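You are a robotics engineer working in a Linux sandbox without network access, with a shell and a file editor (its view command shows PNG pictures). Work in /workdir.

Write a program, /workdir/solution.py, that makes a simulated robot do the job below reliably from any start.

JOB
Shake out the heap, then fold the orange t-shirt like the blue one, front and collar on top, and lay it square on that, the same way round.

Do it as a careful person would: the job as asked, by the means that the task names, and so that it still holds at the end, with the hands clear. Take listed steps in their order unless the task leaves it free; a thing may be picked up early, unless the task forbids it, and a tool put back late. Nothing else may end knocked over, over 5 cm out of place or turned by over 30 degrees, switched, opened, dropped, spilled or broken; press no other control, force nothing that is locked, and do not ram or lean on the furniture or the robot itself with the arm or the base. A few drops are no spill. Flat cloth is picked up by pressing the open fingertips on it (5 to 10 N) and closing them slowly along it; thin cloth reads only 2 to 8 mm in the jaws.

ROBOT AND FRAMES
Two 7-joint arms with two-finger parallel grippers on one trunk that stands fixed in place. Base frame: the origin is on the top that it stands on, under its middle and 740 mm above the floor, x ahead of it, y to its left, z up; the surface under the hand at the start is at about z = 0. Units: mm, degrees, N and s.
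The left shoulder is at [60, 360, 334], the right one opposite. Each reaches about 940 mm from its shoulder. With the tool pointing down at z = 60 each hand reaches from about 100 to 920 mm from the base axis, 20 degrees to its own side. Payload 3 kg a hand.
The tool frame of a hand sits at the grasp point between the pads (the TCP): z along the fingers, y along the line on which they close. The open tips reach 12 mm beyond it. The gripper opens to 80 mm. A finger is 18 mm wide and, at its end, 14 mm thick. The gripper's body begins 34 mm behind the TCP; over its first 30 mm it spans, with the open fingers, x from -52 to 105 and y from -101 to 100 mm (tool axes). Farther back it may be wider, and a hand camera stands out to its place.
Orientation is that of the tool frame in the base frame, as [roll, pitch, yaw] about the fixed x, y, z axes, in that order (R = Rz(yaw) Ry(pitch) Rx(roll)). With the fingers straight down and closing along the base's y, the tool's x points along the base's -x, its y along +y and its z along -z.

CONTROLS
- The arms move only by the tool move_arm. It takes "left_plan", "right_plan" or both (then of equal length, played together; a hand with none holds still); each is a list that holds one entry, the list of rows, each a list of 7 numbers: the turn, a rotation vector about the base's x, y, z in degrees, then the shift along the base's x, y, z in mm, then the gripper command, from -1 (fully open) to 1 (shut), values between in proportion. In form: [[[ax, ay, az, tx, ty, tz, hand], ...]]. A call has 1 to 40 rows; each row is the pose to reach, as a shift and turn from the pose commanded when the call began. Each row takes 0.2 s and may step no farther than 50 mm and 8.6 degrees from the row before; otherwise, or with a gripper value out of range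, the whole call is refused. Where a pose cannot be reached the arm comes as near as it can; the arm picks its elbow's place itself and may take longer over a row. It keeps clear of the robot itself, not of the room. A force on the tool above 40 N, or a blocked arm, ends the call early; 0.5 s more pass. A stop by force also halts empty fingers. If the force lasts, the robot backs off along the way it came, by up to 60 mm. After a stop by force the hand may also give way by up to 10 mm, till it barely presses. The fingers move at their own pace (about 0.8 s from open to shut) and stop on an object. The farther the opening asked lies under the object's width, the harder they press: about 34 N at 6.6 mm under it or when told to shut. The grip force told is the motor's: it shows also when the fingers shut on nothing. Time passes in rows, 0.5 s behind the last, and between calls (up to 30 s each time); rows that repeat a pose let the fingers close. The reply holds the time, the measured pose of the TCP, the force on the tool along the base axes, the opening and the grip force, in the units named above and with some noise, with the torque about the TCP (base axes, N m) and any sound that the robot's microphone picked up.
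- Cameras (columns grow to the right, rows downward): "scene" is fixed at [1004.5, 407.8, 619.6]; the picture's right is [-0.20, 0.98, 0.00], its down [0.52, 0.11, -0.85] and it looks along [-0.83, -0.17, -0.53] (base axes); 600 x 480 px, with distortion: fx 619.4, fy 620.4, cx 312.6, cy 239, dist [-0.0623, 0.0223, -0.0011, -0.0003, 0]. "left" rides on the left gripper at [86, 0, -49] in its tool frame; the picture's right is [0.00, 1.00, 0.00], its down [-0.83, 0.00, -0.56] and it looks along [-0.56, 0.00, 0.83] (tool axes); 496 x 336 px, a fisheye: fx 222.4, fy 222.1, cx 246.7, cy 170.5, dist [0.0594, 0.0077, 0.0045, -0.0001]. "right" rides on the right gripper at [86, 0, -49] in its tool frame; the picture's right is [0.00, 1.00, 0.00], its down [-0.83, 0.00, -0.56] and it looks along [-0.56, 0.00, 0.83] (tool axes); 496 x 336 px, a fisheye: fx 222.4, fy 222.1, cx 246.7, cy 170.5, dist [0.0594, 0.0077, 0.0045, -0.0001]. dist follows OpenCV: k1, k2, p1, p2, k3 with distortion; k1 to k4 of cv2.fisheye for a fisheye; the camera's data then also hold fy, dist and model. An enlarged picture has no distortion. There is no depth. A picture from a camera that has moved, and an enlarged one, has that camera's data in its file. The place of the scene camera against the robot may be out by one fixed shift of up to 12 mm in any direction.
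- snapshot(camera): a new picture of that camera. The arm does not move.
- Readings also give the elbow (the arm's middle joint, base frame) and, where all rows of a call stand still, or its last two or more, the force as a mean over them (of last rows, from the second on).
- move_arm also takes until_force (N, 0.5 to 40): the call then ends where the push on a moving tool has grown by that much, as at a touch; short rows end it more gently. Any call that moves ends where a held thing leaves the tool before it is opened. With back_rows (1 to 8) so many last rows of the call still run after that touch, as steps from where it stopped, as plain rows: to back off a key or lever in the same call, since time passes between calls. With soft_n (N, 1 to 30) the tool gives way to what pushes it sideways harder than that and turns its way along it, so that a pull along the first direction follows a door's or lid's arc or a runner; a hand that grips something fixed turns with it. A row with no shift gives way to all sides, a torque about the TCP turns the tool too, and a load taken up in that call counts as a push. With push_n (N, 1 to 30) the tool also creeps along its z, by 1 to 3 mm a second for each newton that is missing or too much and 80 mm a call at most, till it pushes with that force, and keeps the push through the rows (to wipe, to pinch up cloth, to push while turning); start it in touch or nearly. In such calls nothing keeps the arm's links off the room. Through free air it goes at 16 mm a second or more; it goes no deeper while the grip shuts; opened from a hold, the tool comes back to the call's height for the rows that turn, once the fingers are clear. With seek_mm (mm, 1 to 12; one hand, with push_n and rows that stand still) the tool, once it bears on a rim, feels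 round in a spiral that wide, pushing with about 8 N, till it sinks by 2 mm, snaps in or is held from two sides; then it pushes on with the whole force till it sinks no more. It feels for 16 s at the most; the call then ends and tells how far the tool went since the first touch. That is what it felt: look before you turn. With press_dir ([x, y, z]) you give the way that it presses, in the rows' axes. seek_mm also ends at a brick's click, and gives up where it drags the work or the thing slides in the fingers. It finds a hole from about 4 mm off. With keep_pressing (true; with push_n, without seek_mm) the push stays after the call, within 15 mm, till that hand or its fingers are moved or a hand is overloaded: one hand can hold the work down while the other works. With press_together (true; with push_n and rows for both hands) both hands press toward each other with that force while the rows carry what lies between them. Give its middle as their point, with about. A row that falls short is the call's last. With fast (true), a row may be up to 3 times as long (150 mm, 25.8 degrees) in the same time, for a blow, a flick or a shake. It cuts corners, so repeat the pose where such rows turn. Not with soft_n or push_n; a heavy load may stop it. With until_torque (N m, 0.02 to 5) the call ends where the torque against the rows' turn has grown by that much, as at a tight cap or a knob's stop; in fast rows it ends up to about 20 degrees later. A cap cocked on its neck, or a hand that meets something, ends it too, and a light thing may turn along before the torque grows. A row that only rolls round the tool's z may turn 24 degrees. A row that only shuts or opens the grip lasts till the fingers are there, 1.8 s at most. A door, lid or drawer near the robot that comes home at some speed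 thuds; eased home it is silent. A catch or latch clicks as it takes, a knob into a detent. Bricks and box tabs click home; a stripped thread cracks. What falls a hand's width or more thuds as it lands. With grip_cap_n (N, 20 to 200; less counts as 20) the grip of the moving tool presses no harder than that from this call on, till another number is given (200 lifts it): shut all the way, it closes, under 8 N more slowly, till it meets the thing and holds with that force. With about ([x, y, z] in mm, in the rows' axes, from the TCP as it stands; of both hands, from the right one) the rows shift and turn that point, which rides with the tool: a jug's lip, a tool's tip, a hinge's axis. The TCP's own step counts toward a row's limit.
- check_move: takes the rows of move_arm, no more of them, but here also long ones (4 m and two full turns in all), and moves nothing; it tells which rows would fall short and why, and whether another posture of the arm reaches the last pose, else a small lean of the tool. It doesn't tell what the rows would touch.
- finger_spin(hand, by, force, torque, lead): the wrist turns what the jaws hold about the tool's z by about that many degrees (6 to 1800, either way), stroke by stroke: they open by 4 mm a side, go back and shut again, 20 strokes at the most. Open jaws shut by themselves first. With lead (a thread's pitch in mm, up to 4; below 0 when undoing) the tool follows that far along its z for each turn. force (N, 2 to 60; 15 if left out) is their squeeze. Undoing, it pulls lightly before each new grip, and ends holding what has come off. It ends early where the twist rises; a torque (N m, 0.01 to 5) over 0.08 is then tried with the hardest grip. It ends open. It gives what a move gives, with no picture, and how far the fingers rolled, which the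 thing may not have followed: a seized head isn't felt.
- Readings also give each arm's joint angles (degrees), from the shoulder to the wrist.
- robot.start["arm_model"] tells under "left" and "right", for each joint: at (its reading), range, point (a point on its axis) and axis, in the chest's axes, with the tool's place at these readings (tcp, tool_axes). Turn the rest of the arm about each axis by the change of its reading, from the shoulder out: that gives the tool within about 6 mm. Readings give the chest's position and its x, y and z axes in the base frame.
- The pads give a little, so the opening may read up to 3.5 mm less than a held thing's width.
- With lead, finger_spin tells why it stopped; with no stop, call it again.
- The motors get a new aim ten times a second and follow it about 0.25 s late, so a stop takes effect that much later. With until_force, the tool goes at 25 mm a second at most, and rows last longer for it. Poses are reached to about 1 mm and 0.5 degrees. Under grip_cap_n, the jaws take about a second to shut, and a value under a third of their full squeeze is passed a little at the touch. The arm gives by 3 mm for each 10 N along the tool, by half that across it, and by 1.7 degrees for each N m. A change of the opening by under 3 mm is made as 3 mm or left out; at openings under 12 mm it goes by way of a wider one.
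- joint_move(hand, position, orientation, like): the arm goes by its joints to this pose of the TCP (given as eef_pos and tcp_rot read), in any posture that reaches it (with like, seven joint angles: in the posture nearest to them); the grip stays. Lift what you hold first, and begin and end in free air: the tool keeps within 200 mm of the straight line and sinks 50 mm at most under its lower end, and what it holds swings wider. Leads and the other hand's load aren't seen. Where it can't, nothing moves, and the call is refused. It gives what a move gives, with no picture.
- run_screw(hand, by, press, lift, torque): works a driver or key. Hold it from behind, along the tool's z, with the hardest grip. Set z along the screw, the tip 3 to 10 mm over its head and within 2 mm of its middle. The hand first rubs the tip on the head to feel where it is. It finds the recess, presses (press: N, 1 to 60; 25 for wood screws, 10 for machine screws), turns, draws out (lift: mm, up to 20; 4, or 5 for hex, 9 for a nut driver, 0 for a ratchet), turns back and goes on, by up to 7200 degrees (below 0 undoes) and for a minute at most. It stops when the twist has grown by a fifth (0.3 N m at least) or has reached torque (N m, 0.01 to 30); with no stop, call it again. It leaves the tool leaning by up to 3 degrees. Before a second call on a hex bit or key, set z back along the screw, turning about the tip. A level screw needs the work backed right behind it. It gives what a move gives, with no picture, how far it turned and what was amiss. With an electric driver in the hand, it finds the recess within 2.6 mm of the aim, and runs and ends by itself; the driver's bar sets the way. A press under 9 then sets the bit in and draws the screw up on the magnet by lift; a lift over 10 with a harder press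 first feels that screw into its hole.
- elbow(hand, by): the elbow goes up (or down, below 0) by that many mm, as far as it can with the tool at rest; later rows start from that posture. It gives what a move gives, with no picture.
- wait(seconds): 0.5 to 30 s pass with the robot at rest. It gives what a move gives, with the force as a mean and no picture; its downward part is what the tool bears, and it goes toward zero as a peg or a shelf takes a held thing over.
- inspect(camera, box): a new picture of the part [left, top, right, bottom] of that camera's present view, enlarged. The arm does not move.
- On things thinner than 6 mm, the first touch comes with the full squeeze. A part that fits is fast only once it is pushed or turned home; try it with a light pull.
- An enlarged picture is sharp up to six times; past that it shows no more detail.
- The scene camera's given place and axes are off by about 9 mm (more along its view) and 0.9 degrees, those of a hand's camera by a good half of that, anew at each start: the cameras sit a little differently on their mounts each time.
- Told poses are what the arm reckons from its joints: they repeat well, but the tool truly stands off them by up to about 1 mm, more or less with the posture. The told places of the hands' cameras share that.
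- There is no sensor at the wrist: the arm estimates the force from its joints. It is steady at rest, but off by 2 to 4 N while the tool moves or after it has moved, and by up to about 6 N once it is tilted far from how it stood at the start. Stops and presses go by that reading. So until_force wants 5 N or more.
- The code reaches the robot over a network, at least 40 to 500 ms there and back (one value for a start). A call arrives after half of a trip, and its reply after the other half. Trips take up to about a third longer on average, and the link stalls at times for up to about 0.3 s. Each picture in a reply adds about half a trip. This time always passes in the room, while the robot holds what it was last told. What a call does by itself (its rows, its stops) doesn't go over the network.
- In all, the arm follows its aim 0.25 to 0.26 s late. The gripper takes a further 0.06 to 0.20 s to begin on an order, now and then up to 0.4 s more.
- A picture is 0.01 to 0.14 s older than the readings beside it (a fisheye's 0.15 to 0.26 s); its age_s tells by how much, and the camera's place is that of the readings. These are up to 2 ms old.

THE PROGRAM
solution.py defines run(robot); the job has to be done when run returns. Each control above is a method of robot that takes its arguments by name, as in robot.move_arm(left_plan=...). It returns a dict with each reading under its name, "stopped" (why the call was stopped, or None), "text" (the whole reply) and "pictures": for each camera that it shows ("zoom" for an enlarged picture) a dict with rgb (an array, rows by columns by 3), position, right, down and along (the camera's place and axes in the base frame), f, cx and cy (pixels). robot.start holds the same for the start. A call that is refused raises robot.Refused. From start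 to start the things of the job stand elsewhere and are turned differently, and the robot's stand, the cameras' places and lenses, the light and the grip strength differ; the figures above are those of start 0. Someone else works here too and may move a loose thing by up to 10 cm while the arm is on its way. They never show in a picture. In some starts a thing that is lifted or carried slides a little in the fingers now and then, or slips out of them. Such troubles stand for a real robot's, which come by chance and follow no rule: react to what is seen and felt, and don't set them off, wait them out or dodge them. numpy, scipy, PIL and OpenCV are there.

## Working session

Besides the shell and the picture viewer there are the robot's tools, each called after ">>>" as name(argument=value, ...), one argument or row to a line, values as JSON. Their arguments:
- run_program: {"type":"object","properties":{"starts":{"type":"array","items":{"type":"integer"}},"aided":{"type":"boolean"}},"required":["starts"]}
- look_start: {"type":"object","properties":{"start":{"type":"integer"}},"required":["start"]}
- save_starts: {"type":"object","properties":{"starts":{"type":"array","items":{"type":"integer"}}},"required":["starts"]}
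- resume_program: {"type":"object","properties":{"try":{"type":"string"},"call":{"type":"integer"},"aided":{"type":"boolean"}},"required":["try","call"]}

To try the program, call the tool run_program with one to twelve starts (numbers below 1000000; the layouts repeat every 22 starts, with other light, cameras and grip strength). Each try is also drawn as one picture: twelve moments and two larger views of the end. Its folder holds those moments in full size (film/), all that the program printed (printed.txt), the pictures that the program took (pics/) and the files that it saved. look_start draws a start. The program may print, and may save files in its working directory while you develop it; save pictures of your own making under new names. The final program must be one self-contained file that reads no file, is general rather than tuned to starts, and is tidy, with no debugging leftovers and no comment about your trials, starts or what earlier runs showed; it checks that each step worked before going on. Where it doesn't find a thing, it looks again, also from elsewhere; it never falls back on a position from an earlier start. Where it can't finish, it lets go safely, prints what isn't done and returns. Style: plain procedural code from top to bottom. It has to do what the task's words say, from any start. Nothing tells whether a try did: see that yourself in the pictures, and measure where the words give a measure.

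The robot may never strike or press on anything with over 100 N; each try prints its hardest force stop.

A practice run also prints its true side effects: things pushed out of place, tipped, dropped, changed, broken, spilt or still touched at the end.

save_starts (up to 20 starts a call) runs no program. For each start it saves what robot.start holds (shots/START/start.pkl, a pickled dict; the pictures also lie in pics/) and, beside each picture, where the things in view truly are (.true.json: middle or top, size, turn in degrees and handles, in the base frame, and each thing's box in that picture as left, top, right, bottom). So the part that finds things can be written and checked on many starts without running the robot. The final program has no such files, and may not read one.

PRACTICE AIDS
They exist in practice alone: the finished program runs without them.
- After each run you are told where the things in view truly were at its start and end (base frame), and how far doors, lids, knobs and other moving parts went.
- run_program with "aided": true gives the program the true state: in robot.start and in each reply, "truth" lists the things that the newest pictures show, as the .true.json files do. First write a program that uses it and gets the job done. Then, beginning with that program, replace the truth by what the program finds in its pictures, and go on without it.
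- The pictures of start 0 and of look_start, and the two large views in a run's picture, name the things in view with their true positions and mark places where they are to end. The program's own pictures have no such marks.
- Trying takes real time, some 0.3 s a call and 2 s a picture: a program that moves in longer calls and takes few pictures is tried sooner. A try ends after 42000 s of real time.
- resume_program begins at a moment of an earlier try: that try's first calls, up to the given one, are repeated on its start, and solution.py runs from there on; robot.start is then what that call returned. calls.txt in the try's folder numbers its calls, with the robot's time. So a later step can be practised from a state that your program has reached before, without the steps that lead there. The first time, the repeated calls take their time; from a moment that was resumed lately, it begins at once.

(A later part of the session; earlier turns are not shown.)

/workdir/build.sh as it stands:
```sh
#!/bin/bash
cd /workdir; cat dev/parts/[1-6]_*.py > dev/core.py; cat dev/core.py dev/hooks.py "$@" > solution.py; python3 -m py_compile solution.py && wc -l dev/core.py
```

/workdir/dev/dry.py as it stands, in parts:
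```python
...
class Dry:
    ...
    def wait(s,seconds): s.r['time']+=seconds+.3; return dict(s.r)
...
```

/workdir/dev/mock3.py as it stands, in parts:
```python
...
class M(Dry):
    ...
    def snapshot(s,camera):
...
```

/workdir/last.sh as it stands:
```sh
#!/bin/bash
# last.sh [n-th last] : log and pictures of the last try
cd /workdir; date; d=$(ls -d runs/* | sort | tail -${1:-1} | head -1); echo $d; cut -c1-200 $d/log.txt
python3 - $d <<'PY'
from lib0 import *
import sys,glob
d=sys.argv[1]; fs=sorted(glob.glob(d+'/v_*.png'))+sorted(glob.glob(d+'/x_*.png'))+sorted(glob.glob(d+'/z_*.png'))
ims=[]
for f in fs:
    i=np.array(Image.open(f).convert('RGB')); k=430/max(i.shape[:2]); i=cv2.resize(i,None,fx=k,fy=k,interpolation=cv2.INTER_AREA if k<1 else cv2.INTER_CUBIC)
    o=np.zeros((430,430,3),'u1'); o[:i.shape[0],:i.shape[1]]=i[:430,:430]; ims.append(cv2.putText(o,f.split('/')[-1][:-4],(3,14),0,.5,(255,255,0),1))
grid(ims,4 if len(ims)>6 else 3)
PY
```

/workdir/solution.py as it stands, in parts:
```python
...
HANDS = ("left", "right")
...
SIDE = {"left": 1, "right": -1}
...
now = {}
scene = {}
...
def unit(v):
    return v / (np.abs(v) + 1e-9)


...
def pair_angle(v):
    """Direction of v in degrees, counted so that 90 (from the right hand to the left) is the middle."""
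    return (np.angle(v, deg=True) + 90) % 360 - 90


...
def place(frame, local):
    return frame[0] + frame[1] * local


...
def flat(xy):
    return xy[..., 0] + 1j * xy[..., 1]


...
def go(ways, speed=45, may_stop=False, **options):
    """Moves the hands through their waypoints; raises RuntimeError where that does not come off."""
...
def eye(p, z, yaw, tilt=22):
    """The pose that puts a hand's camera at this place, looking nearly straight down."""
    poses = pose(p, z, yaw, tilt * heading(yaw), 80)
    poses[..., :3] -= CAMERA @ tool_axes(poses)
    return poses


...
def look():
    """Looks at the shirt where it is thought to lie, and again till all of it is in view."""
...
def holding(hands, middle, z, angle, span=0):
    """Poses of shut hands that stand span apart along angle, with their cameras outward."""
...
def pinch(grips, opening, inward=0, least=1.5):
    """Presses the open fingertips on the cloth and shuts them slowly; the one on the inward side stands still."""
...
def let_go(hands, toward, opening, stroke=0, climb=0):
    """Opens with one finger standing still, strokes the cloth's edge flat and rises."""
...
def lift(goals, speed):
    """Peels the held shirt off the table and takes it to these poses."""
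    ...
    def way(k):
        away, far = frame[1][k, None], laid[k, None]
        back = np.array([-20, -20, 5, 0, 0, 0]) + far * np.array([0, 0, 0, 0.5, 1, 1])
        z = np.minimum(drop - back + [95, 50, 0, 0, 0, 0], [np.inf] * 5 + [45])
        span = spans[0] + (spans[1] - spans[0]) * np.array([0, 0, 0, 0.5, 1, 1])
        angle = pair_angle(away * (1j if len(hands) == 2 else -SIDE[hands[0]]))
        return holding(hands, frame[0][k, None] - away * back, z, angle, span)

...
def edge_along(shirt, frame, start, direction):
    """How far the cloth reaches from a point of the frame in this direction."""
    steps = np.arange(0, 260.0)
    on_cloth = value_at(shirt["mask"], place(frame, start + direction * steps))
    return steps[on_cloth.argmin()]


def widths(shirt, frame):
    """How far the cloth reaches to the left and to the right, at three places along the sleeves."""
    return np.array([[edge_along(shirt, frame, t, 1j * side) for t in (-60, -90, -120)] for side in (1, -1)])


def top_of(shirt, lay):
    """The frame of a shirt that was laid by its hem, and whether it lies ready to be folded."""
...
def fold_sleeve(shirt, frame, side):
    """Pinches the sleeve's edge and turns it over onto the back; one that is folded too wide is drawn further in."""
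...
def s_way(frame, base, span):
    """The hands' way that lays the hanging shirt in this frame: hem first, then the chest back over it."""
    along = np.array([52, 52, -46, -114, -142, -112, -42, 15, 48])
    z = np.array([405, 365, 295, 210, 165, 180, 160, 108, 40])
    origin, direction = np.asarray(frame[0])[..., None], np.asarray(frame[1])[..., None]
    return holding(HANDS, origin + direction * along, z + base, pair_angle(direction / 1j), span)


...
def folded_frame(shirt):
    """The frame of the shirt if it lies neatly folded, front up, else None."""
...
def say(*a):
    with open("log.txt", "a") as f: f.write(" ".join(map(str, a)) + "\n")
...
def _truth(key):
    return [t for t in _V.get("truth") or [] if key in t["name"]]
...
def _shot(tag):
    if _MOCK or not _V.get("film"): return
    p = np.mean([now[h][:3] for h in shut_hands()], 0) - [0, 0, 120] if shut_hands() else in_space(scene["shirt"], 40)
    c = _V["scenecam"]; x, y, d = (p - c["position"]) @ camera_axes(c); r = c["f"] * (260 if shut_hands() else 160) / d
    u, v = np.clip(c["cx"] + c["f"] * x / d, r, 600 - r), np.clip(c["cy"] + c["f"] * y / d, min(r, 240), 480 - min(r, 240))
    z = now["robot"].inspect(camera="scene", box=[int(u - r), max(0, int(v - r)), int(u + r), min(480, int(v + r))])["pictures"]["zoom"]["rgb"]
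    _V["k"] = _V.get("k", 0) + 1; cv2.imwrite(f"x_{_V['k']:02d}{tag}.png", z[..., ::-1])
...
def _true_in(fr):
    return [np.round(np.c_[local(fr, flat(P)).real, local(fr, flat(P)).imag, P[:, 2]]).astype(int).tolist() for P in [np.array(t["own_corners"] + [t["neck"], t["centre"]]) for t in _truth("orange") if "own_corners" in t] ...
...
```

View /tmp/m.png

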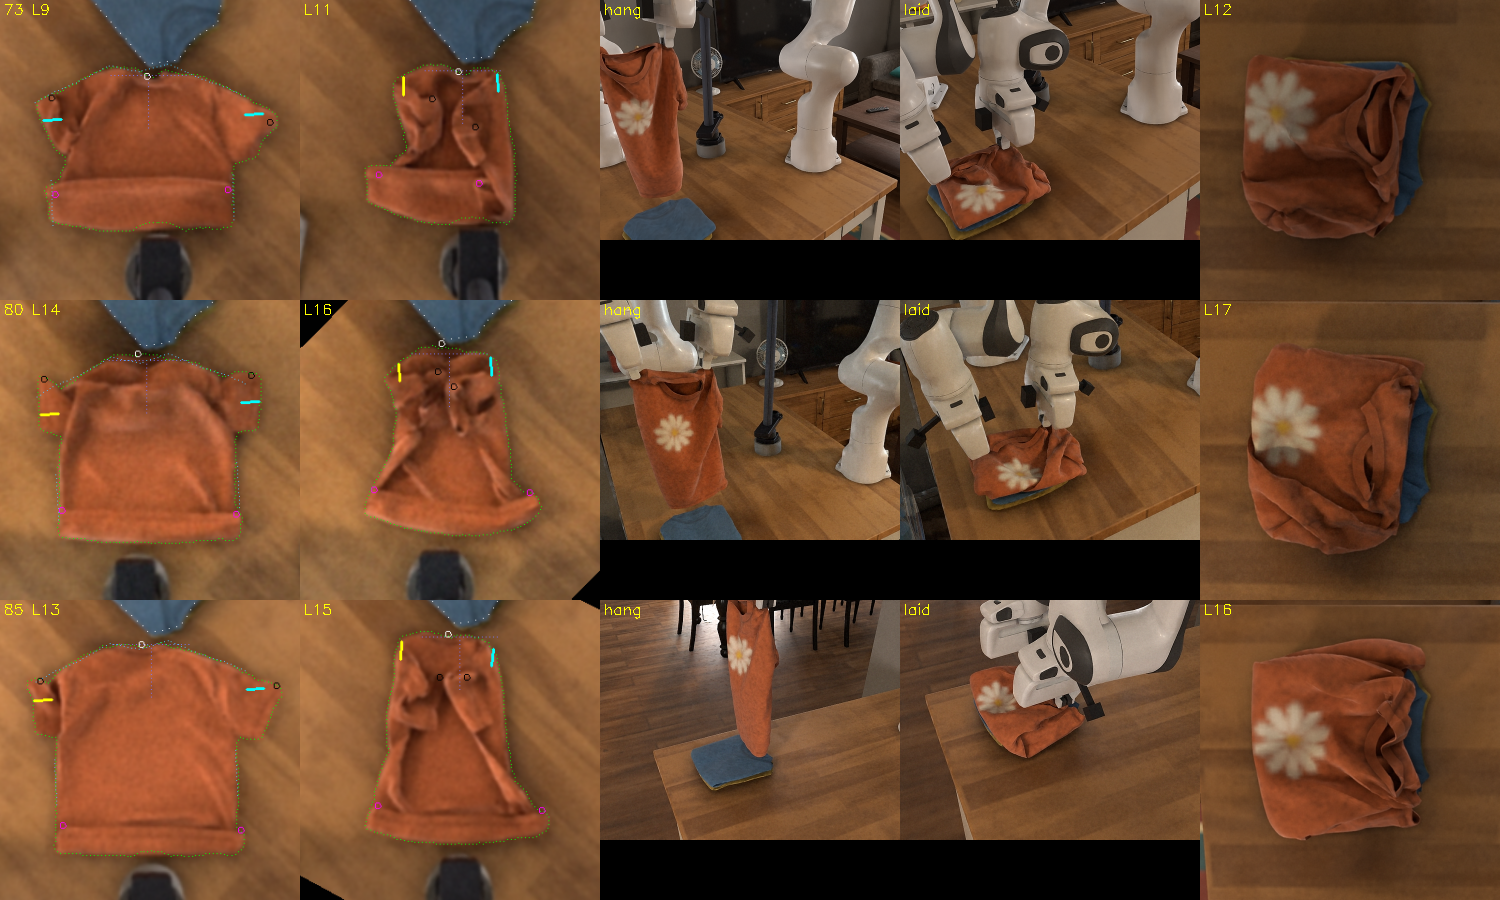

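```bash
cd /workdir && for s in 296 66 67 72 73 80 85; do echo "== $s"; grep -B1 -A5 '   hang' runs/032_start$s/log.txt | grep -E 'pinch|hang|true' | cut -c1-210; done; ls runs | grep -E '^01[4-7]'; cat dev/e12.py | tail -50; tail -12 runs/016*/log.txt | cut -c1-220
```

```text
== 296
   pinch t=203 c=83 l[565, 83, 16, -89, 0, 10] op 4.4 r[568, -82, 16, 91, 0, -10] op 4.0 [z17.6 F3 4.4] [z17.0 F2 4.0]
   hang [[[71, 51, 53], [63, -64, 52], [-5, 5, 328], [-12, 20, 314], [-19, -3, 393], [7, 0, 244]]]
   true [[[402, -247, 12], [149, -256, 2], [267, -219, 10], [300, -177, 11], [278, -272, 2], [272, -173, 13]]] [] (581,297)@-95
== 66
   pinch t=266 c=125 l[319, 160, 15, -84, 0, 0] op 4.2 r[336, 7, 16, 96, 1, -9] op 3.1 [z16.4 F5 4.2] [z16.9 F2 3.1]
   hang [[[33, 8, 94], [77, -60, 96], [-13, -7, 352], [30, 71, 356], [-31, -8, 431], [11, -1, 285]]]
   true [[[74, 14, 64], [80, -102, 43], [30, -20, 52], [24, 71, 50], [85, -9, 78], [1, -6, 53]]] [([537.0, -4.0, 30.0], 136.0)] (536,-3)@-134
== 67
   pinch t=266 c=125 l[439, -40, 16, -103, 2, 10] op 3.4 r[405, -189, 16, 77, 0, 0] op 3.9 [z17.2 F2 3.4] [z17.7 F8 3.9]
   hang [[[67, 17, 58], [29, -68, 52], [63, -40, 290], [21, 15, 287], [-22, -8, 380], [5, -7, 240]]]
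   true [[[247, -413, 13], [284, -639, 13], [216, -561, 5], [181, -492, 5], [273, -483, 2], [180, -521, 13]]] [] (186,-553)@147
== 72
   pinch t=268 c=124 l[358, 56, 15, -91, 0, 5] op 3.6 r[355, -96, 15, 89, 0, -1] op 2.9 [z16.6 F3 3.6] [z16.6 F4 2.9]
   hang [[[67, 50, 90], [23, -52, 85], [15, -1, 358], [33, 1, 335], [-25, -9, 429], [10, -3, 278]]]
   true [[[97, 72, 51], [90, -83, 65], [-6, 6, 47], [2, 33, 46], [93, -13, 44], [-2, -2, 54]]] [([513.0, -7.0, 30.0], 146.0)] (514,-7)@-123
== 73
   pinch t=317 c=138 l[266, 110, 15, -88, 0, 0] op 2.4 r[271, -41, 16, 92, 0, 0] op 2.7 [z16.6 F6 1.1] [z16.4 F5 2.4] [z16.7 F3 2.7]
   hang [[[-8, 1, 101], [50, -55, 107], [49, -112, 324], [24, 68, 336], [-32, 13, 437], [0, -5, 284]]]
   true [[[55, 4, 44], [50, -105, 24], [-41, -96, 8], [21, 43, 56], [50, 14, 94], [-19, -8, 52]]] [([431.0, -2.0, 30.0], 134.0)] (431,-1)@-136
== 80
   pinch t=454 c=203 l[316, 65, 16, -86, 0, 0] op 2.9 r[326, -82, 17, 94, 0, 0] op 4.0 [z17.8 F6 0.0] [z17.9 F6 2.9] [z18.0 F6 4.0]
   hang [[[-3, 23, 111], [20, -100, 95], [56, -92, 326], [31, 11, 356], [-30, -1, 418], [2, -2, 285]]]
   true [[[47, 22, 47], [57, -93, 24], [-32, -104, 1], [24, 6, 52], [25, -4, 64], [-18, 0, 52]]] [([491.0, -24.0, 30.0], 135.0)] (491,-25)@-135
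== 85
   pinch t=356 c=164 l[365, 95, 15, -94, 0, 2] op 3.6 r[353, -52, 15, 86, 0, -4] op 2.3 [z16.4 F4 3.6] [z16.9 F0 1.3] [z16.3 F2 2.3]
   hang [[[52, 29, 94], [7, -50, 89], [6, 13, 333], [21, -16, 343], [-32, -9, 436], [7, -1, 281]]]
   true [[[87, 74, 65], [79, -98, 44], [4, -1, 49], [26, 5, 55], [37, -9, 63], [-8, -1, 53]]] [([527.0, -8.0, 30.0], 139.0)] (525,-6)@-132
014_start186
015_start186
016_start186
017_start186
def both(*pts):
    y = {h: S[h][1] for h in HANDS}
    return {h: [pose(x, y[h], z) for x, z in pts] for h in HANDS}


def iron(h, d, n=55):
    p, d = S[h][:2].copy(), unit(d)
    return [pose(*(p + 6 * d), gap=12), pose(*(p + 12 * d), gap=24), pose(), pose(*(p + 35 * d)), pose(*(p + n * d)), pose(z=80), pose(z=140)]


def run(robot):
    begin(robot)
    grab("left", (545, 177), (0, -1), 28)
    swing("left", np.array([540, 46]), 60, 28)
    let_go("left", (0, -1), 30, 8)
    grab("right", (545, -173), (0, 1), 28)
    swing("right", np.array([540, -44]), 60, 32)
    let_go("right", (0, 1), 30, 8)
    look([460, 0], "sl", "left")
    go({"left": [PARK["left"]]}, 100)
    grab2({"left": (626, 68), "right": (626, -66)}, (-1, 0), 28)
    go(both((585, 100), (520, 220), (420, 330), (380, 440)))
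    log("hang", robot.inspect(camera="scene", box=[0, 100, 400, 420]))
    go(both((300, 410), (300, 370), (400, 300), (470, 215), (500, 170)))
    log("mid", robot.inspect(camera="scene", box=[0, 160, 400, 480]))
    go(both((470, 185), (400, 165), (340, 110), (305, 40)))
    log("end")
    go({h: iron(h, (-1, 0), 60) + [pose(330)] for h in HANDS})
    look([460, 0], "half", "left")
    robot.inspect(camera="scene", box=[0, 300, 240, 480])
[sl] t=120.5 real=105 l:[497, 0, 318, 0, -25] op 79.8 F [-0.9, -1.7, 1.1] r:[440, -361, 300, 20, 0] op 80.0 F [0.1, 0.6, 1.2]
     own [[284, -141, 4], [289, 151, 9], [533, 41, 18], [529, -58, 22]] neck [635, 0, 2] open 0.61 top 35.0
[pinched] t=131.0 real=131 l:[602, 67, 18, -90, 10] op 2.2 F [-0.1, 0.5, 5.9] r:[601, -66, 17, 90, 10] op 2.3 F [1.7, -0.8, 6.6]
     own [[284, -141, 3], [288, 151, 8], [534, 45, 18], [529, -58, 23]] neck [628, -3, 3] open 0.61 top 35.0
[hang] t=135.1 real=160 l:[379, 67, 436, -90, 10] op 2.1 F [-1.0, -0.6, -0.1] r:[380, -66, 437, 90, 10] op 2.3 F [1.6, -0.6, 1.1]
     own [[364, 9, 77], [348, 34, 76], [334, 51, 341], [358, -85, 324]] neck [402, -3, 423] open 0.1 top 435.0
[mid] t=139.1 real=190 l:[499, 68, 170, -90, 10] op 2.1 F [-1.9, 0.1, -0.1] r:[500, -66, 171, 90, 10] op 2.3 F [1.1, -0.9, 0.5]
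     own [[275, -4, 16], [274, 48, 26], [459, 56, 73], [461, -79, 59]] neck [521, -3, 157] open 0.34 top 169.0
[end] t=141.4 real=207 l:[305, 68, 41, -90, 10] op 2.1 F [-0.5, 0.5, 0.7] r:[304, -66, 40, 90, 10] op 2.3 F [1.1, 0.4, 2.7]
     own [[276, -4, 18], [277, 44, 25], [340, 30, 16], [336, -60, 7]] neck [327, -3, 33] open 0.24 top 39.0
[half] t=150.8 real=231 l:[498, 1, 320, 0, -25] op 80.0 F [-0.8, -0.6, -0.7] r:[441, -359, 299, 20, 0] op 79.8 F [0.5, 0.9, 1.7]
     own [[276, -4, 16], [274, 42, 20], [341, 30, 18], [337, -60, 8]] neck [269, -1, 20] open 0.25 top 47.0
```

```bash
cd /workdir && cat res.py; grep -n 'step=hem' runs/032_start{296,66,67,72,73,80,85}/log.txt | cut -c1-120; grep -A1 '^\[' runs/014*/log.txt | cut -c1-150 | tail -14; grep -E 'pinch|release' runs/032_start296/log.txt | sed -n 5,9p | cut -c1-170
```

```text
# res.py try:start:L ... [-- extra.py] : builds solution.py that resumes at those looks; prints the call numbers
import sys,pickle,re,subprocess,numpy as np,json,glob
args=sys.argv[1:]; extra=args[args.index('--')+1:] if '--' in args else []; args=args[:args.index('--')] if extra else args
S={}
for a in args:
    t,st,L=a.split(':'); d=f'runs/{t}_start{st}'; s=pickle.load(open(f'{d}/s_{int(L):02d}.pkl','rb'))
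    l=[l for l in open(d+'/log.txt') if l.startswith(f'L{L} ')][0]; c=int(re.search(r'c=(\d+)',l)[1])-1
    calls={int(x.split()[0]):x.split() for x in open(d+'/calls.txt')}; off=s.get('call0',0); c+=off
    assert calls[c][3]=='wait',calls[c]
    cam=json.load(open(sorted(glob.glob(f'runs/*_start{st}/pics/000_scene.json')+glob.glob(f'shots/{int(st)%22}/pics/*scene.json'))[0]))
    S[float(calls[c][1])]={'scene':s['scene'],'last':s['last'],'call':c,'cam':{k:cam[k] for k in('position','right','down','along','f','cx','cy')}}
    print(f'{t}_start{st} call {c}')
open('/tmp/res_snip.py','w').write(f'''
_S = pickle.loads({pickle.dumps(S)!r})
def _after_folded2(r, sh):
    if r is None or off_target(r) < 20 or _V["tag"] == "carried" or abs(r[0] - scene["pile"][0]) < 100: raise SystemError("experiment over")
_wrap("folded_frame", _after_folded2)
def _no(*a, **k): raise SystemError("would spread")
def run(robot):
    s = _S[min(_S, key=lambda t: abs(t - robot.start["time"]))]
    robot = _Spy(robot); _V.update(last=s["last"], scenecam=s["cam"], film=True, tag="resumed")
    scene.update(s["scene"]); now.update(robot=robot, reply=robot.start, dice=np.random.default_rng(0)); take_bearings(HANDS)
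    try:
        experiment()
    except Exception: say(traceback.format_exc()[-300:])
    say("end", _t(), f"real={{time.time()-_T0:.0f}}")
def experiment():
    global spread_by_tip, spread_by_sleeve
    spread_by_tip = spread_by_sleeve = _no
    while not advance(): pass
''')
subprocess.run(['./build.sh','/tmp/res_snip.py']+extra)
runs/032_start296/log.txt:16:L5 t=145 c=60 real=868 step=hem mid (435,3) area 102 print 0 whole True held []
runs/032_start296/log.txt:58:L14 t=405 c=166 real=2531 step=hem mid (431,-9) area 92 print 0 whole True held []
runs/032_start66/log.txt:33:L10 t=208 c=101 real=1294 step=hem mid (218,48) area 99 print 0 whole True held []
runs/032_start67/log.txt:32:L10 t=211 c=101 real=1334 step=hem mid (303,-78) area 105 print 0 whole True held []
runs/032_start72/log.txt:33:L10 t=212 c=100 real=1461 step=hem mid (232,-25) area 100 print 0 whole True held []
runs/032_start73/log.txt:17:L5 t=130 c=60 real=824 step=hem mid (188,35) area 76 print 0 whole True held []
runs/032_start73/log.txt:31:L9 t=231 c=102 real=1454 step=hem mid (186,13) area 76 print 0 whole True held []
runs/032_start80/log.txt:51:L14 t=362 c=165 real=2298 step=hem mid (217,-20) area 86 print 0 whole True held []
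runs/032_start85/log.txt:46:L13 t=274 c=128 real=1691 step=hem mid (233,3) area 103 print 0 whole True held []
[pinched] t=152.2 real=22 l:[603, 68, 18, -90, 10] op 3.2 F [1.7, -0.1, 7.3] r:[602, -66, 18, 90, 10] op 2.1 F [1.2, 0.7, 4.9]
     own [[271, -53, 15], [279, 54, 24], [536, 37, 26], [537, -46, 24]] neck [628, -4, 4] open 0.55 top 38.0
[hang] t=156.2 real=50 l:[379, 68, 437, -90, 10] op 3.2 F [-0.2, 1.6, -0.9] r:[380, -66, 438, 90, 10] op 2.1 F [1.2, 0.7, 2.6]
     own [[374, -13, 74], [366, 5, 81], [339, 68, 332], [341, -55, 327]] neck [403, -5, 424] open 0.09 top 435.0
[mid] t=160.2 real=75 l:[499, 68, 170, -90, 10] op 3.2 F [0.5, 1.1, 0.3] r:[499, -66, 170, 90, 10] op 2.1 F [0.1, 1.2, 0.0]
     own [[269, -28, 13], [278, 38, 22], [455, 63, 66], [462, -77, 60]] neck [522, -5, 155] open 0.36 top 167.0
[end] t=162.5 real=91 l:[306, 68, 40, -90, 10] op 3.2 F [-1.0, 0.2, 1.0] r:[305, -66, 39, 90, 10] op 2.1 F [0.2, 0.3, 2.9]
     own [[269, -28, 12], [280, 39, 22], [349, 59, 15], [345, -48, 8]] neck [324, -5, 32] open 0.27 top 44.0
[half] t=171.3 real=115 l:[498, 1, 320, 0, -25] op 79.6 F [-0.1, -0.9, -0.4] r:[441, -359, 300, 20, 0] op 80.0 F [-0.1, -0.9, 1.1]
     own [[267, -26, 10], [278, 39, 19], [349, 58, 17], [341, -49, 9]] neck [270, -6, 7] open 0.26 top 43.0
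   release t=160 c=65 l[526, 27, 30, 0, 0, 0] op 4.0
   pinch t=176 c=71 r[529, -138, 16, 180, 0, 0] op 4.4 [z16.7 F3 4.4]
   release t=179 c=72 r[526, -34, 30, 180, 0, 0] op 4.4
   pinch t=203 c=83 l[565, 83, 16, -89, 0, 10] op 4.4 r[568, -82, 16, 91, 0, -10] op 4.0 [z17.6 F3 4.4] [z17.0 F2 4.0]
   release t=216 c=89 l[332, 122, 40, -90, 0, 0] op 4.4 r[332, -42, 40, 90, 0, -4] op 4.0
```

```bash
cd /workdir && cat > dev/xh.py <<'E'
# experiment helpers on top of the real program
def truth_now():
    now["robot"].snapshot(camera="scene")
def pairframe(): return (np.mean([flat(now[h]) for h in HANDS]), 1j * unit(flat(now["left"]) - flat(now["right"])))
def note(tag, frame=None, shot=False):
    now["robot"].wait(seconds=0.8); truth_now()
    if not _truth("orange"): now["robot"].snapshot(camera="left")
    say(f"{tag:10s}", _true_in(frame or pairframe()), [now["reply"][h + "_opening"] for h in HANDS])
    if shot: _shot(tag)
def twisted(poses, twist):
    return {h: p + SIDE[h] * twist * np.eye(7)[3] for h, p in poses.items()}
E
cat > dev/x1.py <<'E'
FOLD_LINE = 80
def experiment():
    shirt = look(); frame, ready = top_of(shirt, scene["lay"][1])
    for side in (1, -1): fold_sleeve(shirt, frame, side)
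    shirt = look(); say("widths", widths(shirt, frame).astype(int).tolist(), _true_in(frame)); say(_truth("orange"))
    aside = 1j * np.array([1, -1]) * (np.clip(widths(shirt, frame)[:, :2].mean(1), 76, 102) - 14)
    left, right = (place(frame, s - 91 + edge_along(shirt, frame, s - 60, 1)) for s in aside)
    span = abs(left - right); say("span", span)
    pinch(holding(HANDS, (left + right) / 2, 0, pair_angle(left - right), span), 28, 1j * unit(left - right))
    spot = (430 + 0j, -1 + 0j)
    lift({h: way[0] for h, way in s_way(spot, 0, span).items()}, 45)
    note("hang", shot=True)
    def hang(sp, tw): return twisted({h: way[0] for h, way in s_way(spot, 0, sp).items()}, tw)
    def land(sp, tw):
        w = twisted(s_way(spot, 0, sp), tw)
        go({h: p[:5] for h, p in w.items()}); note(f"land", spot, True)
        go({h: p[4::-1] for h, p in w.items()})
    land(span, 0)
    for sp, tw in ((span - 20, 0), (span, 30), (span, -30), (span + 12, 0), (span, 0)):
        go(hang(sp, tw)); note(f"s{sp:.0f}t{tw}", shot=True); land(sp, tw)
    go(s_way(spot, 0, span)); _shot("laid"); scene["shirt"] = spot[0]
    let_go(HANDS, spot[1], 24, 53)
    shirt = look(); say(_true_in(spot)); folded_frame(shirt)
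E
python3 res.py 032:296:5 -- dev/xh.py dev/x1.py; python3 -c "import ast;ast.parse(open('solution.py').read())"
```

```text
1167 dev/core.py
032_start296 call 59
```

>>> resume_program(
  try="032_start296",
  call=59,
  aided=true,
)

```text
start 296: the program ran to its end; ended at 311 s after 88 calls; force stops 0; side effects: none; picture: runs/033_start296/film.png
truly, at the start (base frame, mm): orange t-shirt middle [363.0, 434.0, 33.0], its own corners (two of the hem, then the upper outer ends) [[416.0, 344.0, 3.0], [404.0, 433.0, 1.0], [422.0, 515.0, 4.0], [277.0, 381.0, 1.0]], the middle of its top edge [305.0, 517.0, 11.0], 23% lying open; folded blue t-shirt middle [584.0, 299.0, 30.0], turned 175.0 degrees; folded yellow t-shirt middle [589.0, 294.0, 10.0], turned 172.0 degrees
truly, at the end (base frame, mm): orange t-shirt middle [434.0, -2.0, 15.0], its own corners (two of the hem, then the upper outer ends) [[338.0, -30.0, 14.0], [342.0, 37.0, 14.0], [451.0, -5.0, 25.0], [415.0, -9.0, 17.0]], the middle of its top edge [356.0, 9.0, 12.0], 27% lying open
```

```bash
cd /workdir && ./last.sh | cut -c1-420
```

```text
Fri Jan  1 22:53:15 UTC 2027
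runs/033_start296
   pile (582,297)@-94 []
L1 t=148 c=3 real=1249 step=resumed mid (435,3) area 101 print 0 whole True held []
   fit 87 0.98 (616,0)@-1
   top (1,0)@-1 True [[176, 178, 170], [170, 170, 168]]
   pinch t=160 c=7 l[531, 150, 15, -1, 0, 0] op 4.2 [z16.4 F5 4.2]
   release t=162 c=8 l[526, 10, 30, -1, 0, 0] op 4.0
   pinch t=178 c=14 r[529, -137, 15, 179, 0, 0] op 3.7 [z16.6 F2 3.7]
   release t=180 c=15 r[526, -19, 30, 179, 0, 0] op 3.7
L2 t=185 c=19 real=1680 step=sleeve mid (423,4) area 67 print 0 whole True held []
widths [[86, 88, 90], [85, 90, 88]] [[[-293, -133, 13], [-296, 135, 13], [-80, 13, 15], [-93, 18, 16], [-18, 5, 3], [-178, 1, 9]]]
[{'name': 'orange t-shirt', 'centre': [438.0, 3.0, 9.0], 'corners': [[594.0, 80.0, 8.0], [303.0, 145.0, 18.0], [298.0, -143.0, 4.0], [601.0, -61.0, 5.0]], 'top_z': 35.0, 'own_corners': [[322.0, -130.0
span 146.62281541424582
   pinch t=204 c=26 l[571, 74, 17, -93, 1, 10] op 4.4 r[563, -73, 16, 87, -1, -10] op 3.7 [z17.8 F1 4.4] [z17.4 F2 3.7]
hang       [[[52, 13, 56], [83, -51, 51], [-17, 8, 307], [2, 4, 309], [-19, -6, 390], [8, -1, 241]]] [4.4, 3.7]
land       [[[83, 37, 20], [78, -133, 8], [-150, 7, 65], [-134, 4, 72], [-165, -7, 149], [-82, -7, 49]]] [4.4, 3.7]
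s127t0     [[[40, -4, 54], [79, -28, 50], [-23, 2, 297], [-9, 2, 307], [-38, -6, 375], [6, -2, 240]]] [4.4, 3.7]
land       [[[84, 6, 11], [81, -45, 14], [-146, 0, 56], [-138, 1, 69], [-178, -8, 132], [-79, -5, 49]]] [4.4, 3.7]
s147t30    [[[28, 6, 53], [64, -23, 49], [-20, 1, 303], [-9, 6, 308], [-17, -8, 392], [4, 0, 242]]] [4.2, 3.7]
land       [[[74, 8, 12], [77, -35, 18], [-150, 3, 62], [-141, 5, 69], [-161, -8, 152], [-85, -3, 49]]] [4.2, 3.7]
s147t-30   [[[62, 17, 53], [64, -47, 45], [-2, 3, 301], [8, 12, 307], [-14, -5, 380], [11, 0, 239]]] [2.9, 3.7]
land       [[[94, 25, 19], [92, -47, 15], [-140, 4, 63], [-134, 14, 68], [-158, -5, 140], [-74, -2, 48]]] [2.9, 3.7]
s159t0     [[[51, 17, 53], [63, -37, 47], [-8, 3, 305], [-5, 17, 307], [-11, -7, 392], [8, 0, 241]]] [2.9, 3.7]
land       [[[92, 27, 18], [91, -39, 13], [-139, 5, 67], [-140, 19, 69], [-154, -7, 154], [-75, -1, 50]]] [2.9, 3.7]
s147t0     [[[50, 9, 53], [60, -34, 45], [-11, 4, 301], [-9, 18, 305], [-23, -6, 384], [7, 1, 240]]] [2.9, 3.7]
land       [[[89, 28, 18], [87, -37, 14], [-144, 6, 63], [-145, 18, 66], [-166, -6, 144], [-78, 0, 48]]] [2.9, 3.7]
   release t=298 c=82 l[382, 73, 40, -90, 0, 5] op 2.9 r[382, -73, 40, 90, 0, -5] op 3.7
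L3 t=308 c=87 real=2977 step=sleeve mid (435,1) area 33 print 4638 whole True held []
[[[92, 30, 14], [88, -37, 14], [-21, 5, 25], [15, 9, 17], [74, -9, 12], [-4, 2, 15]]]
   folded ('(306,-127)@-86', 478) size 200 183
   true [[[96, 30, 14], [92, -37, 14], [-17, 5, 25], [19, 9, 17], [78, -9, 12], [0, 2, 15]]] [] (581,296)@-94
end t=308 c=88 real=2979
```

View /tmp/m.png

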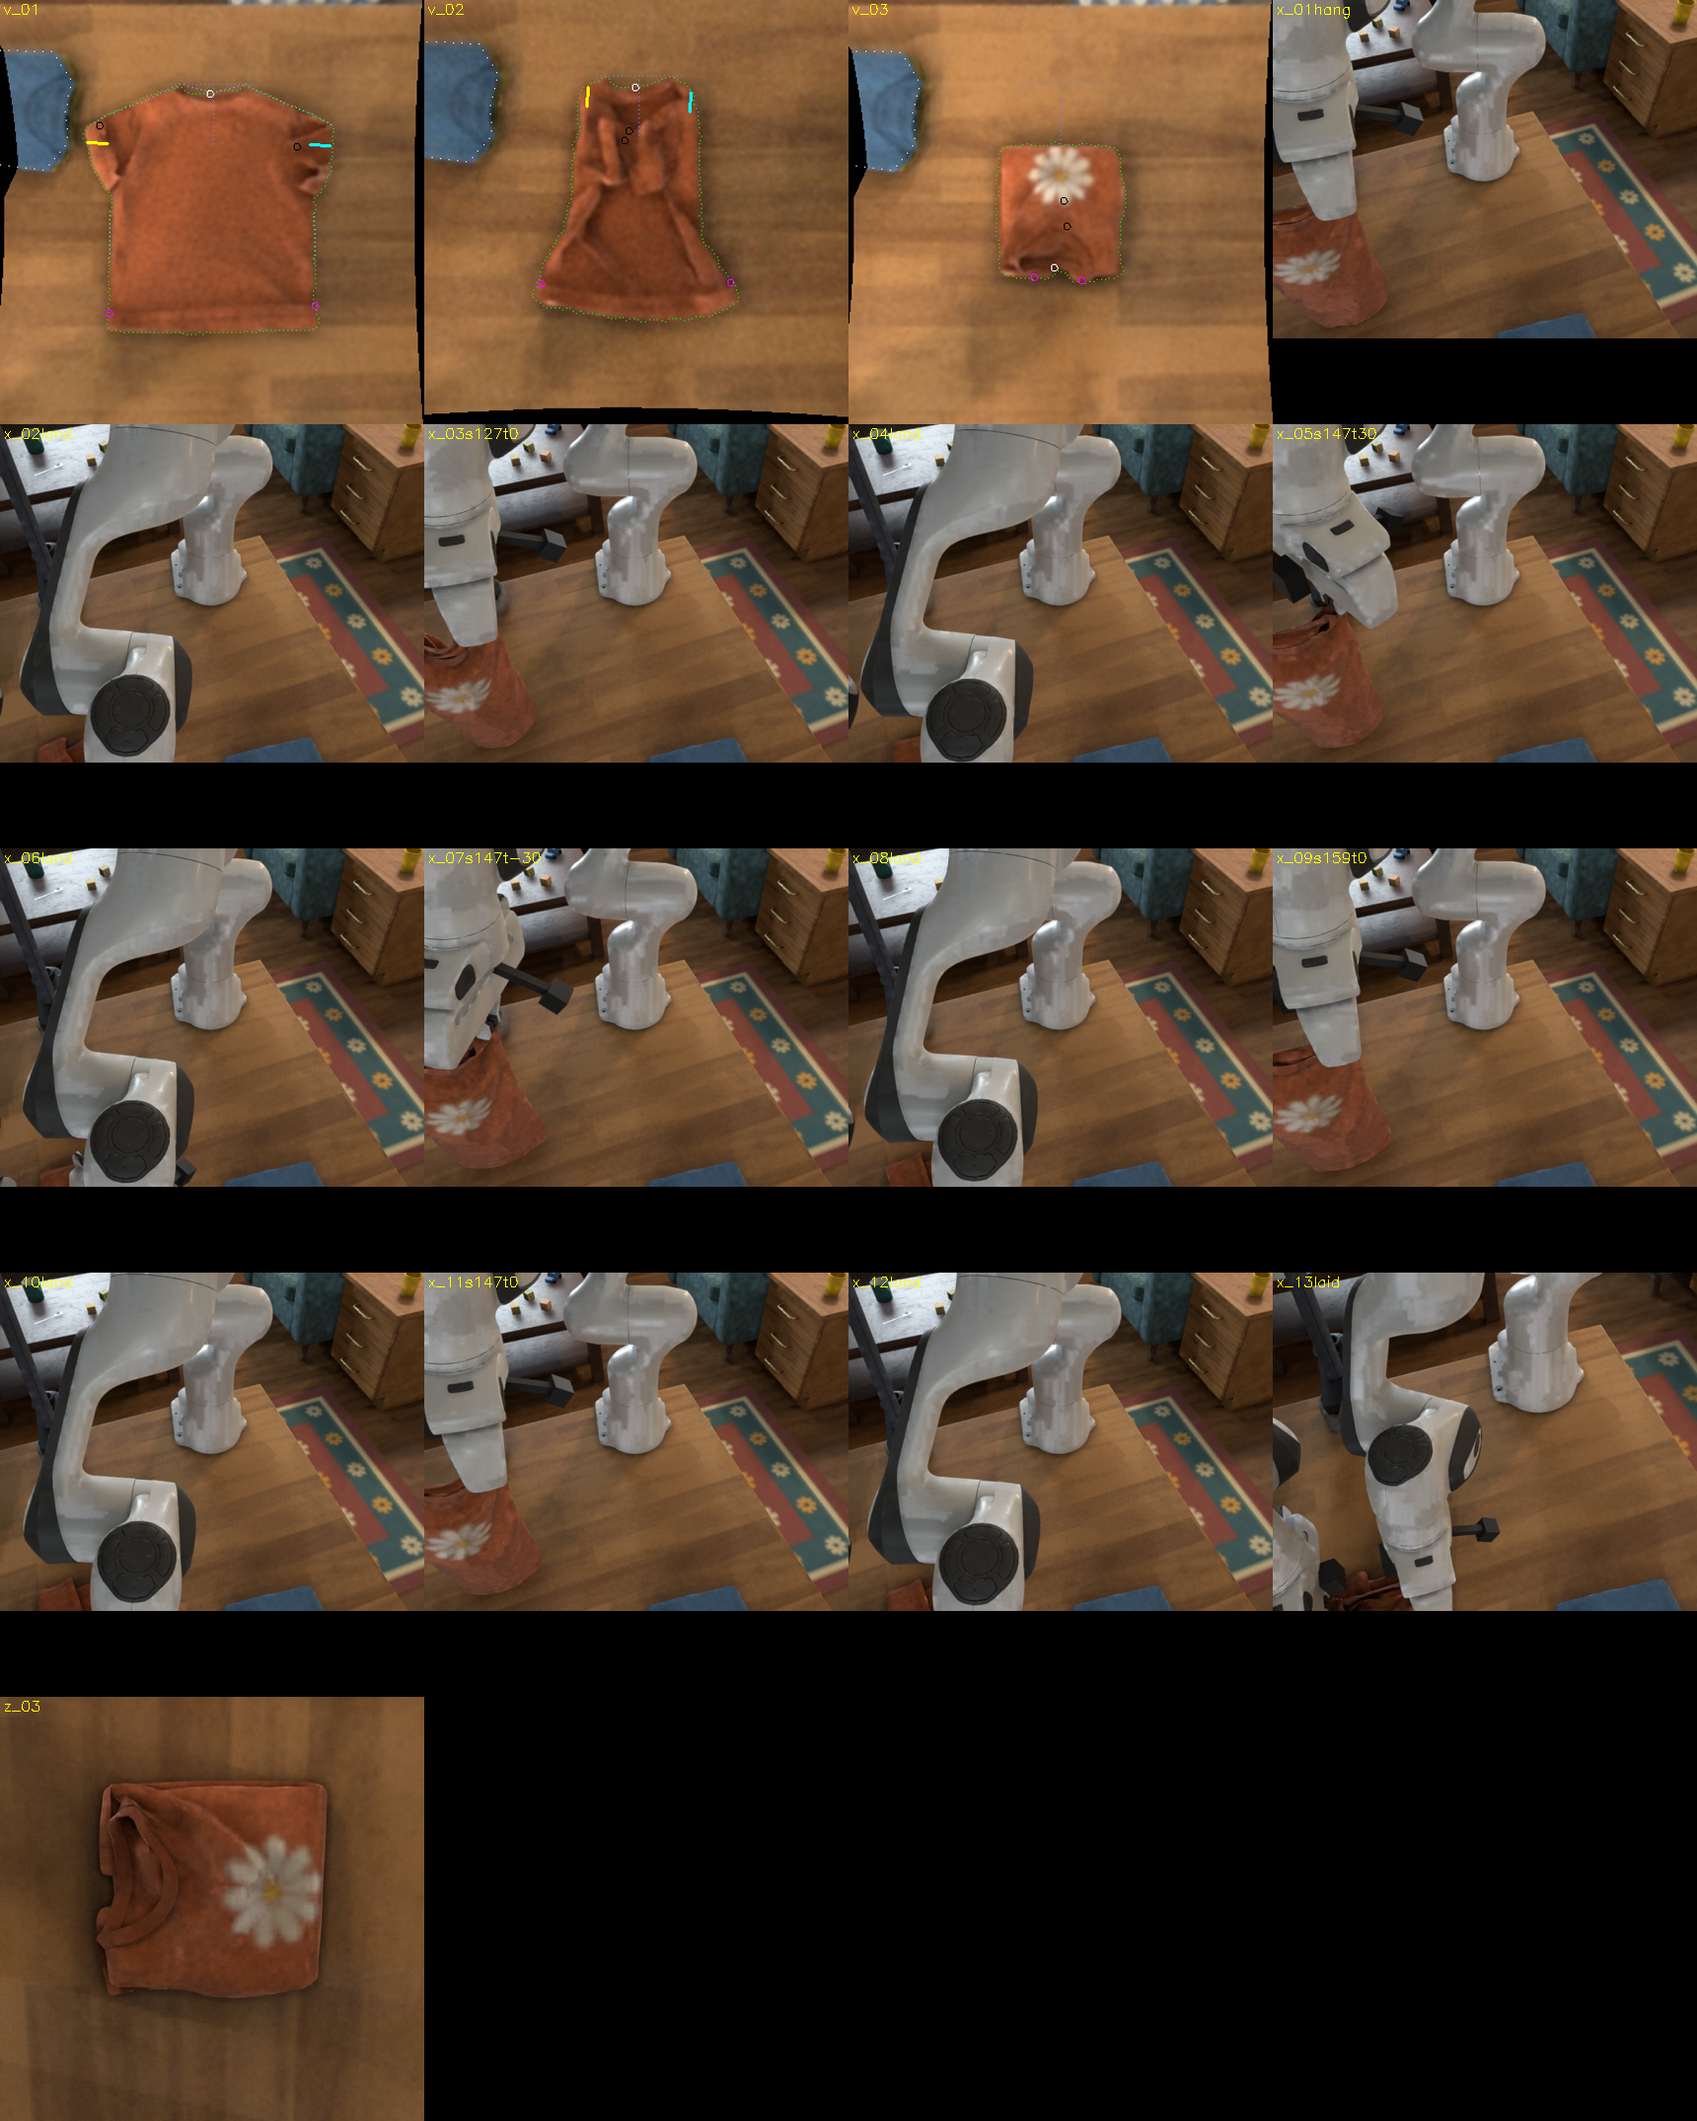

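```bash
cd /workdir
cat sheet.py | head -30; grep -vE 'pile|TEXT' runs/032_start68/log.txt | cut -c1-150 | sed -n 2,70p
```

```text
# python3 sheet.py <try> [start ...] : one row per start of the v_ pictures
from lib0 import *
import glob,sys
t=sys.argv[1]; ds=sorted(glob.glob(f'runs/{t}_*'),key=lambda d:int(d.split('start')[1])%22)
if len(sys.argv)>2: ds=[d for d in ds if d.split('start')[1] in sys.argv[2:]]
rows=[[np.array(Image.open(f).convert('RGB')) for f in sorted(glob.glob(d+'/v_*.png'))] for d in ds]
S=400 if len(ds)==1 else 250 if len(ds)<5 else 160; n=4 if len(ds)==1 else 7 if len(ds)<5 else 12
ims=[]
for d,r in zip(ds,rows):
    r=[cv2.putText(cv2.resize(i,(S,S),interpolation=cv2.INTER_AREA),(d.split('start')[1]+' ' if k==0 else '')+f'L{k+1}',(3,14),0,.45,(255,255,0),1) for k,i in enumerate(r)]
    ims+=r+[np.zeros((S,S,3),'u1')]*(-len(r)%n)
grid(ims,n)
L1 t=29 c=19 real=40 step=start mid (551,-362) area 28 print 825 whole True held []
   pinch t=40 c=23 r[579, -273, 16, 75, 0, 0] op 3.6 [z16.9 F2 3.6]
   laid line (277,49)@112 t=49 c=26 r[380, -200, 150, 112, 0, 0] op 3.6
L2 t=53 c=29 real=216 step=line mid (302,-77) area 37 print 0 whole False held ['right']
L3 t=60 c=33 real=251 step=line mid (303,-76) area 37 print 0 whole False held []
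   pinch t=71 c=37 l[226, 40, 15, -90, 0, 0] op 4.2 [z16.6 F3 4.2]
   laid line (277,-49)@-112 t=79 c=40 l[380, 200, 150, -112, 0, 0] op 4.1
L4 t=82 c=43 real=430 step=line mid (315,57) area 50 print 3069 whole False held ['left']
L5 t=90 c=47 real=467 step=line mid (313,60) area 51 print 3775 whole False held []
   pinch t=101 c=51 r[255, -44, 15, 90, 0, 0] op 2.5 [z16.2 F2 2.5]
   laid line (277,49)@112 t=109 c=54 r[380, -200, 150, 112, 0, 0] op 2.4
L6 t=113 c=57 real=606 step=line mid (333,-66) area 42 print 4544 whole False held ['right']
   pinch t=124 c=61 l[286, 94, 15, -90, 0, 0] op 4.8 [z16.2 F5 4.8]
   laid tips (480,-15)@0 t=131 c=64 l[290, 115, 100, -90, 0, 0] op 4.8 r[290, -145, 100, 90, 0, 0] op 2.4
L7 t=137 c=68 real=818 step=tips mid (335,-17) area 43 print 3619 whole True held ['right']
   fit 70 0.85 (398,-72)@-22
L8 t=148 c=73 real=855 step=tips mid (334,-23) area 44 print 3975 whole True held []
   fit 70 0.86 (397,-76)@-22
   pinch t=166 c=80 l[407, 54, 16, -107, 0, 0] op 3.9 r[337, -176, 15, 73, 0, 0] op 2.7 [z16.7 F3 3.9] [z16.6 F3 2.7]
   laid hem (630,-30)@0 t=176 c=83 l[290, 98, 22, -90, 0, 0] op 3.8 r[290, -158, 22, 90, 0, 0] op 2.7
L9 t=185 c=88 real=1065 step=hem mid (376,-3) area 61 print 0 whole True held []
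   fit 87 0.34 (452,-165)@-16
   top (-178,-135)@-16 False [[170, 0, 0], [26, 42, 56]]
   pinch t=201 c=93 l[459, 76, 17, -60, 0, 0] op 4.3 [z17.9 F7 4.3]
   laid line (277,-49)@-112 t=209 c=96 l[380, 200, 150, -112, 0, 0] op 4.2
L10 t=212 c=99 real=1236 step=line mid (331,109) area 26 print 3475 whole False held ['left']
L11 t=225 c=103 real=1324 step=line mid (333,113) area 26 print 3400 whole False held []
   pinch t=235 c=107 r[305, 5, 16, 90, 0, 0] op 6.9 [z16.9 F5 6.9]
   laid line (277,49)@112 t=243 c=110 r[380, -200, 150, 112, 0, 0] op 6.2
L12 t=246 c=113 real=1496 step=line mid (352,-60) area 45 print 3662 whole False held ['right']
   pinch t=257 c=117 l[341, 92, 16, -90, 0, 0] op 4.3 [z16.7 F4 4.3]
   laid tips (480,-15)@0 t=265 c=120 l[290, 115, 100, -90, 0, 0] op 4.3 r[290, -145, 100, 90, 0, 0] op 6.2
L13 t=270 c=124 real=1742 step=tips mid (318,-14) area 32 print 2200 whole True held ['right']
   fit 70 0.70 (358,-81)@-28
   fit 79 0.56 (296,-161)@-53
   fit 78 0.39 (383,81)@38
L14 t=281 c=129 real=1785 step=tips mid (321,-20) area 34 print 2456 whole True held []
   fit 70 0.61 (369,-87)@-20
   fit 79 0.58 (323,-175)@-44
   fit 78 0.58 (398,76)@10
   pinch t=296 c=134 l[391, 33, 19, -135, 0, 0] op 4.8 [z19.9 F4 STOP 4.8]
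   laid line (277,-49)@-112 t=304 c=137 l[380, 200, 150, -112, 0, 0] op 4.5
L15 t=308 c=140 real=1949 step=line mid (352,136) area 24 print 175 whole False held ['left']
L16 t=315 c=144 real=1990 step=line mid (350,140) area 26 print 1094 whole False held []
   pinch t=326 c=148 r[325, 71, 17, 90, 0, 0] op 4.8 [z17.8 F6 4.8]
   laid line (277,49)@112 t=334 c=151 r[380, -200, 150, 112, 0, 0] op 4.8
L17 t=338 c=154 real=2222 step=line mid (338,-105) area 30 print 400 whole False held ['right']
L18 t=346 c=158 real=2268 step=line mid (340,-110) area 33 print 825 whole False held []
   pinch t=356 c=162 l[289, 5, 16, -75, 0, 0] op 4.8 [z17.1 F7 4.8]
   laid line (277,-49)@-112 t=365 c=165 l[380, 200, 150, -112, 0, 0] op 4.3
L19 t=368 c=168 real=2462 step=line mid (346,89) area 33 print 769 whole False held ['left']
L20 t=377 c=172 real=2500 step=line mid (343,88) area 33 print 650 whole False held []
   pinch t=388 c=176 r[342, -32, 15, 90, 0, 0] op 4.8 [z16.5 F7 4.8]
   laid line (277,49)@112 t=396 c=179 r[380, -200, 150, 112, 0, 0] op 4.8
L21 t=399 c=182 real=2684 step=line mid (338,-101) area 31 print 1600 whole False held ['right']
L22 t=407 c=186 real=2716 step=line mid (337,-106) area 33 print 1512 whole False held []
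   pinch t=418 c=190 l[300, 21, 16, -90, 0, 0] op 6.0 [z16.9 F7 6.0]
step broken off: the shirt stays tangled
   recover t=418 c=190 l[300, 21, 16, -90, 0, 0] op 6.0 r[380, -640, 340, 50, 0, 0] op 33.7 ['[z16.9 F7', '6.0]']
time limit
end t=422 c=192 real=2797
```

```bash
cd /workdir && python3 sheet.py 032 68 75
```

```text
(no output)
```

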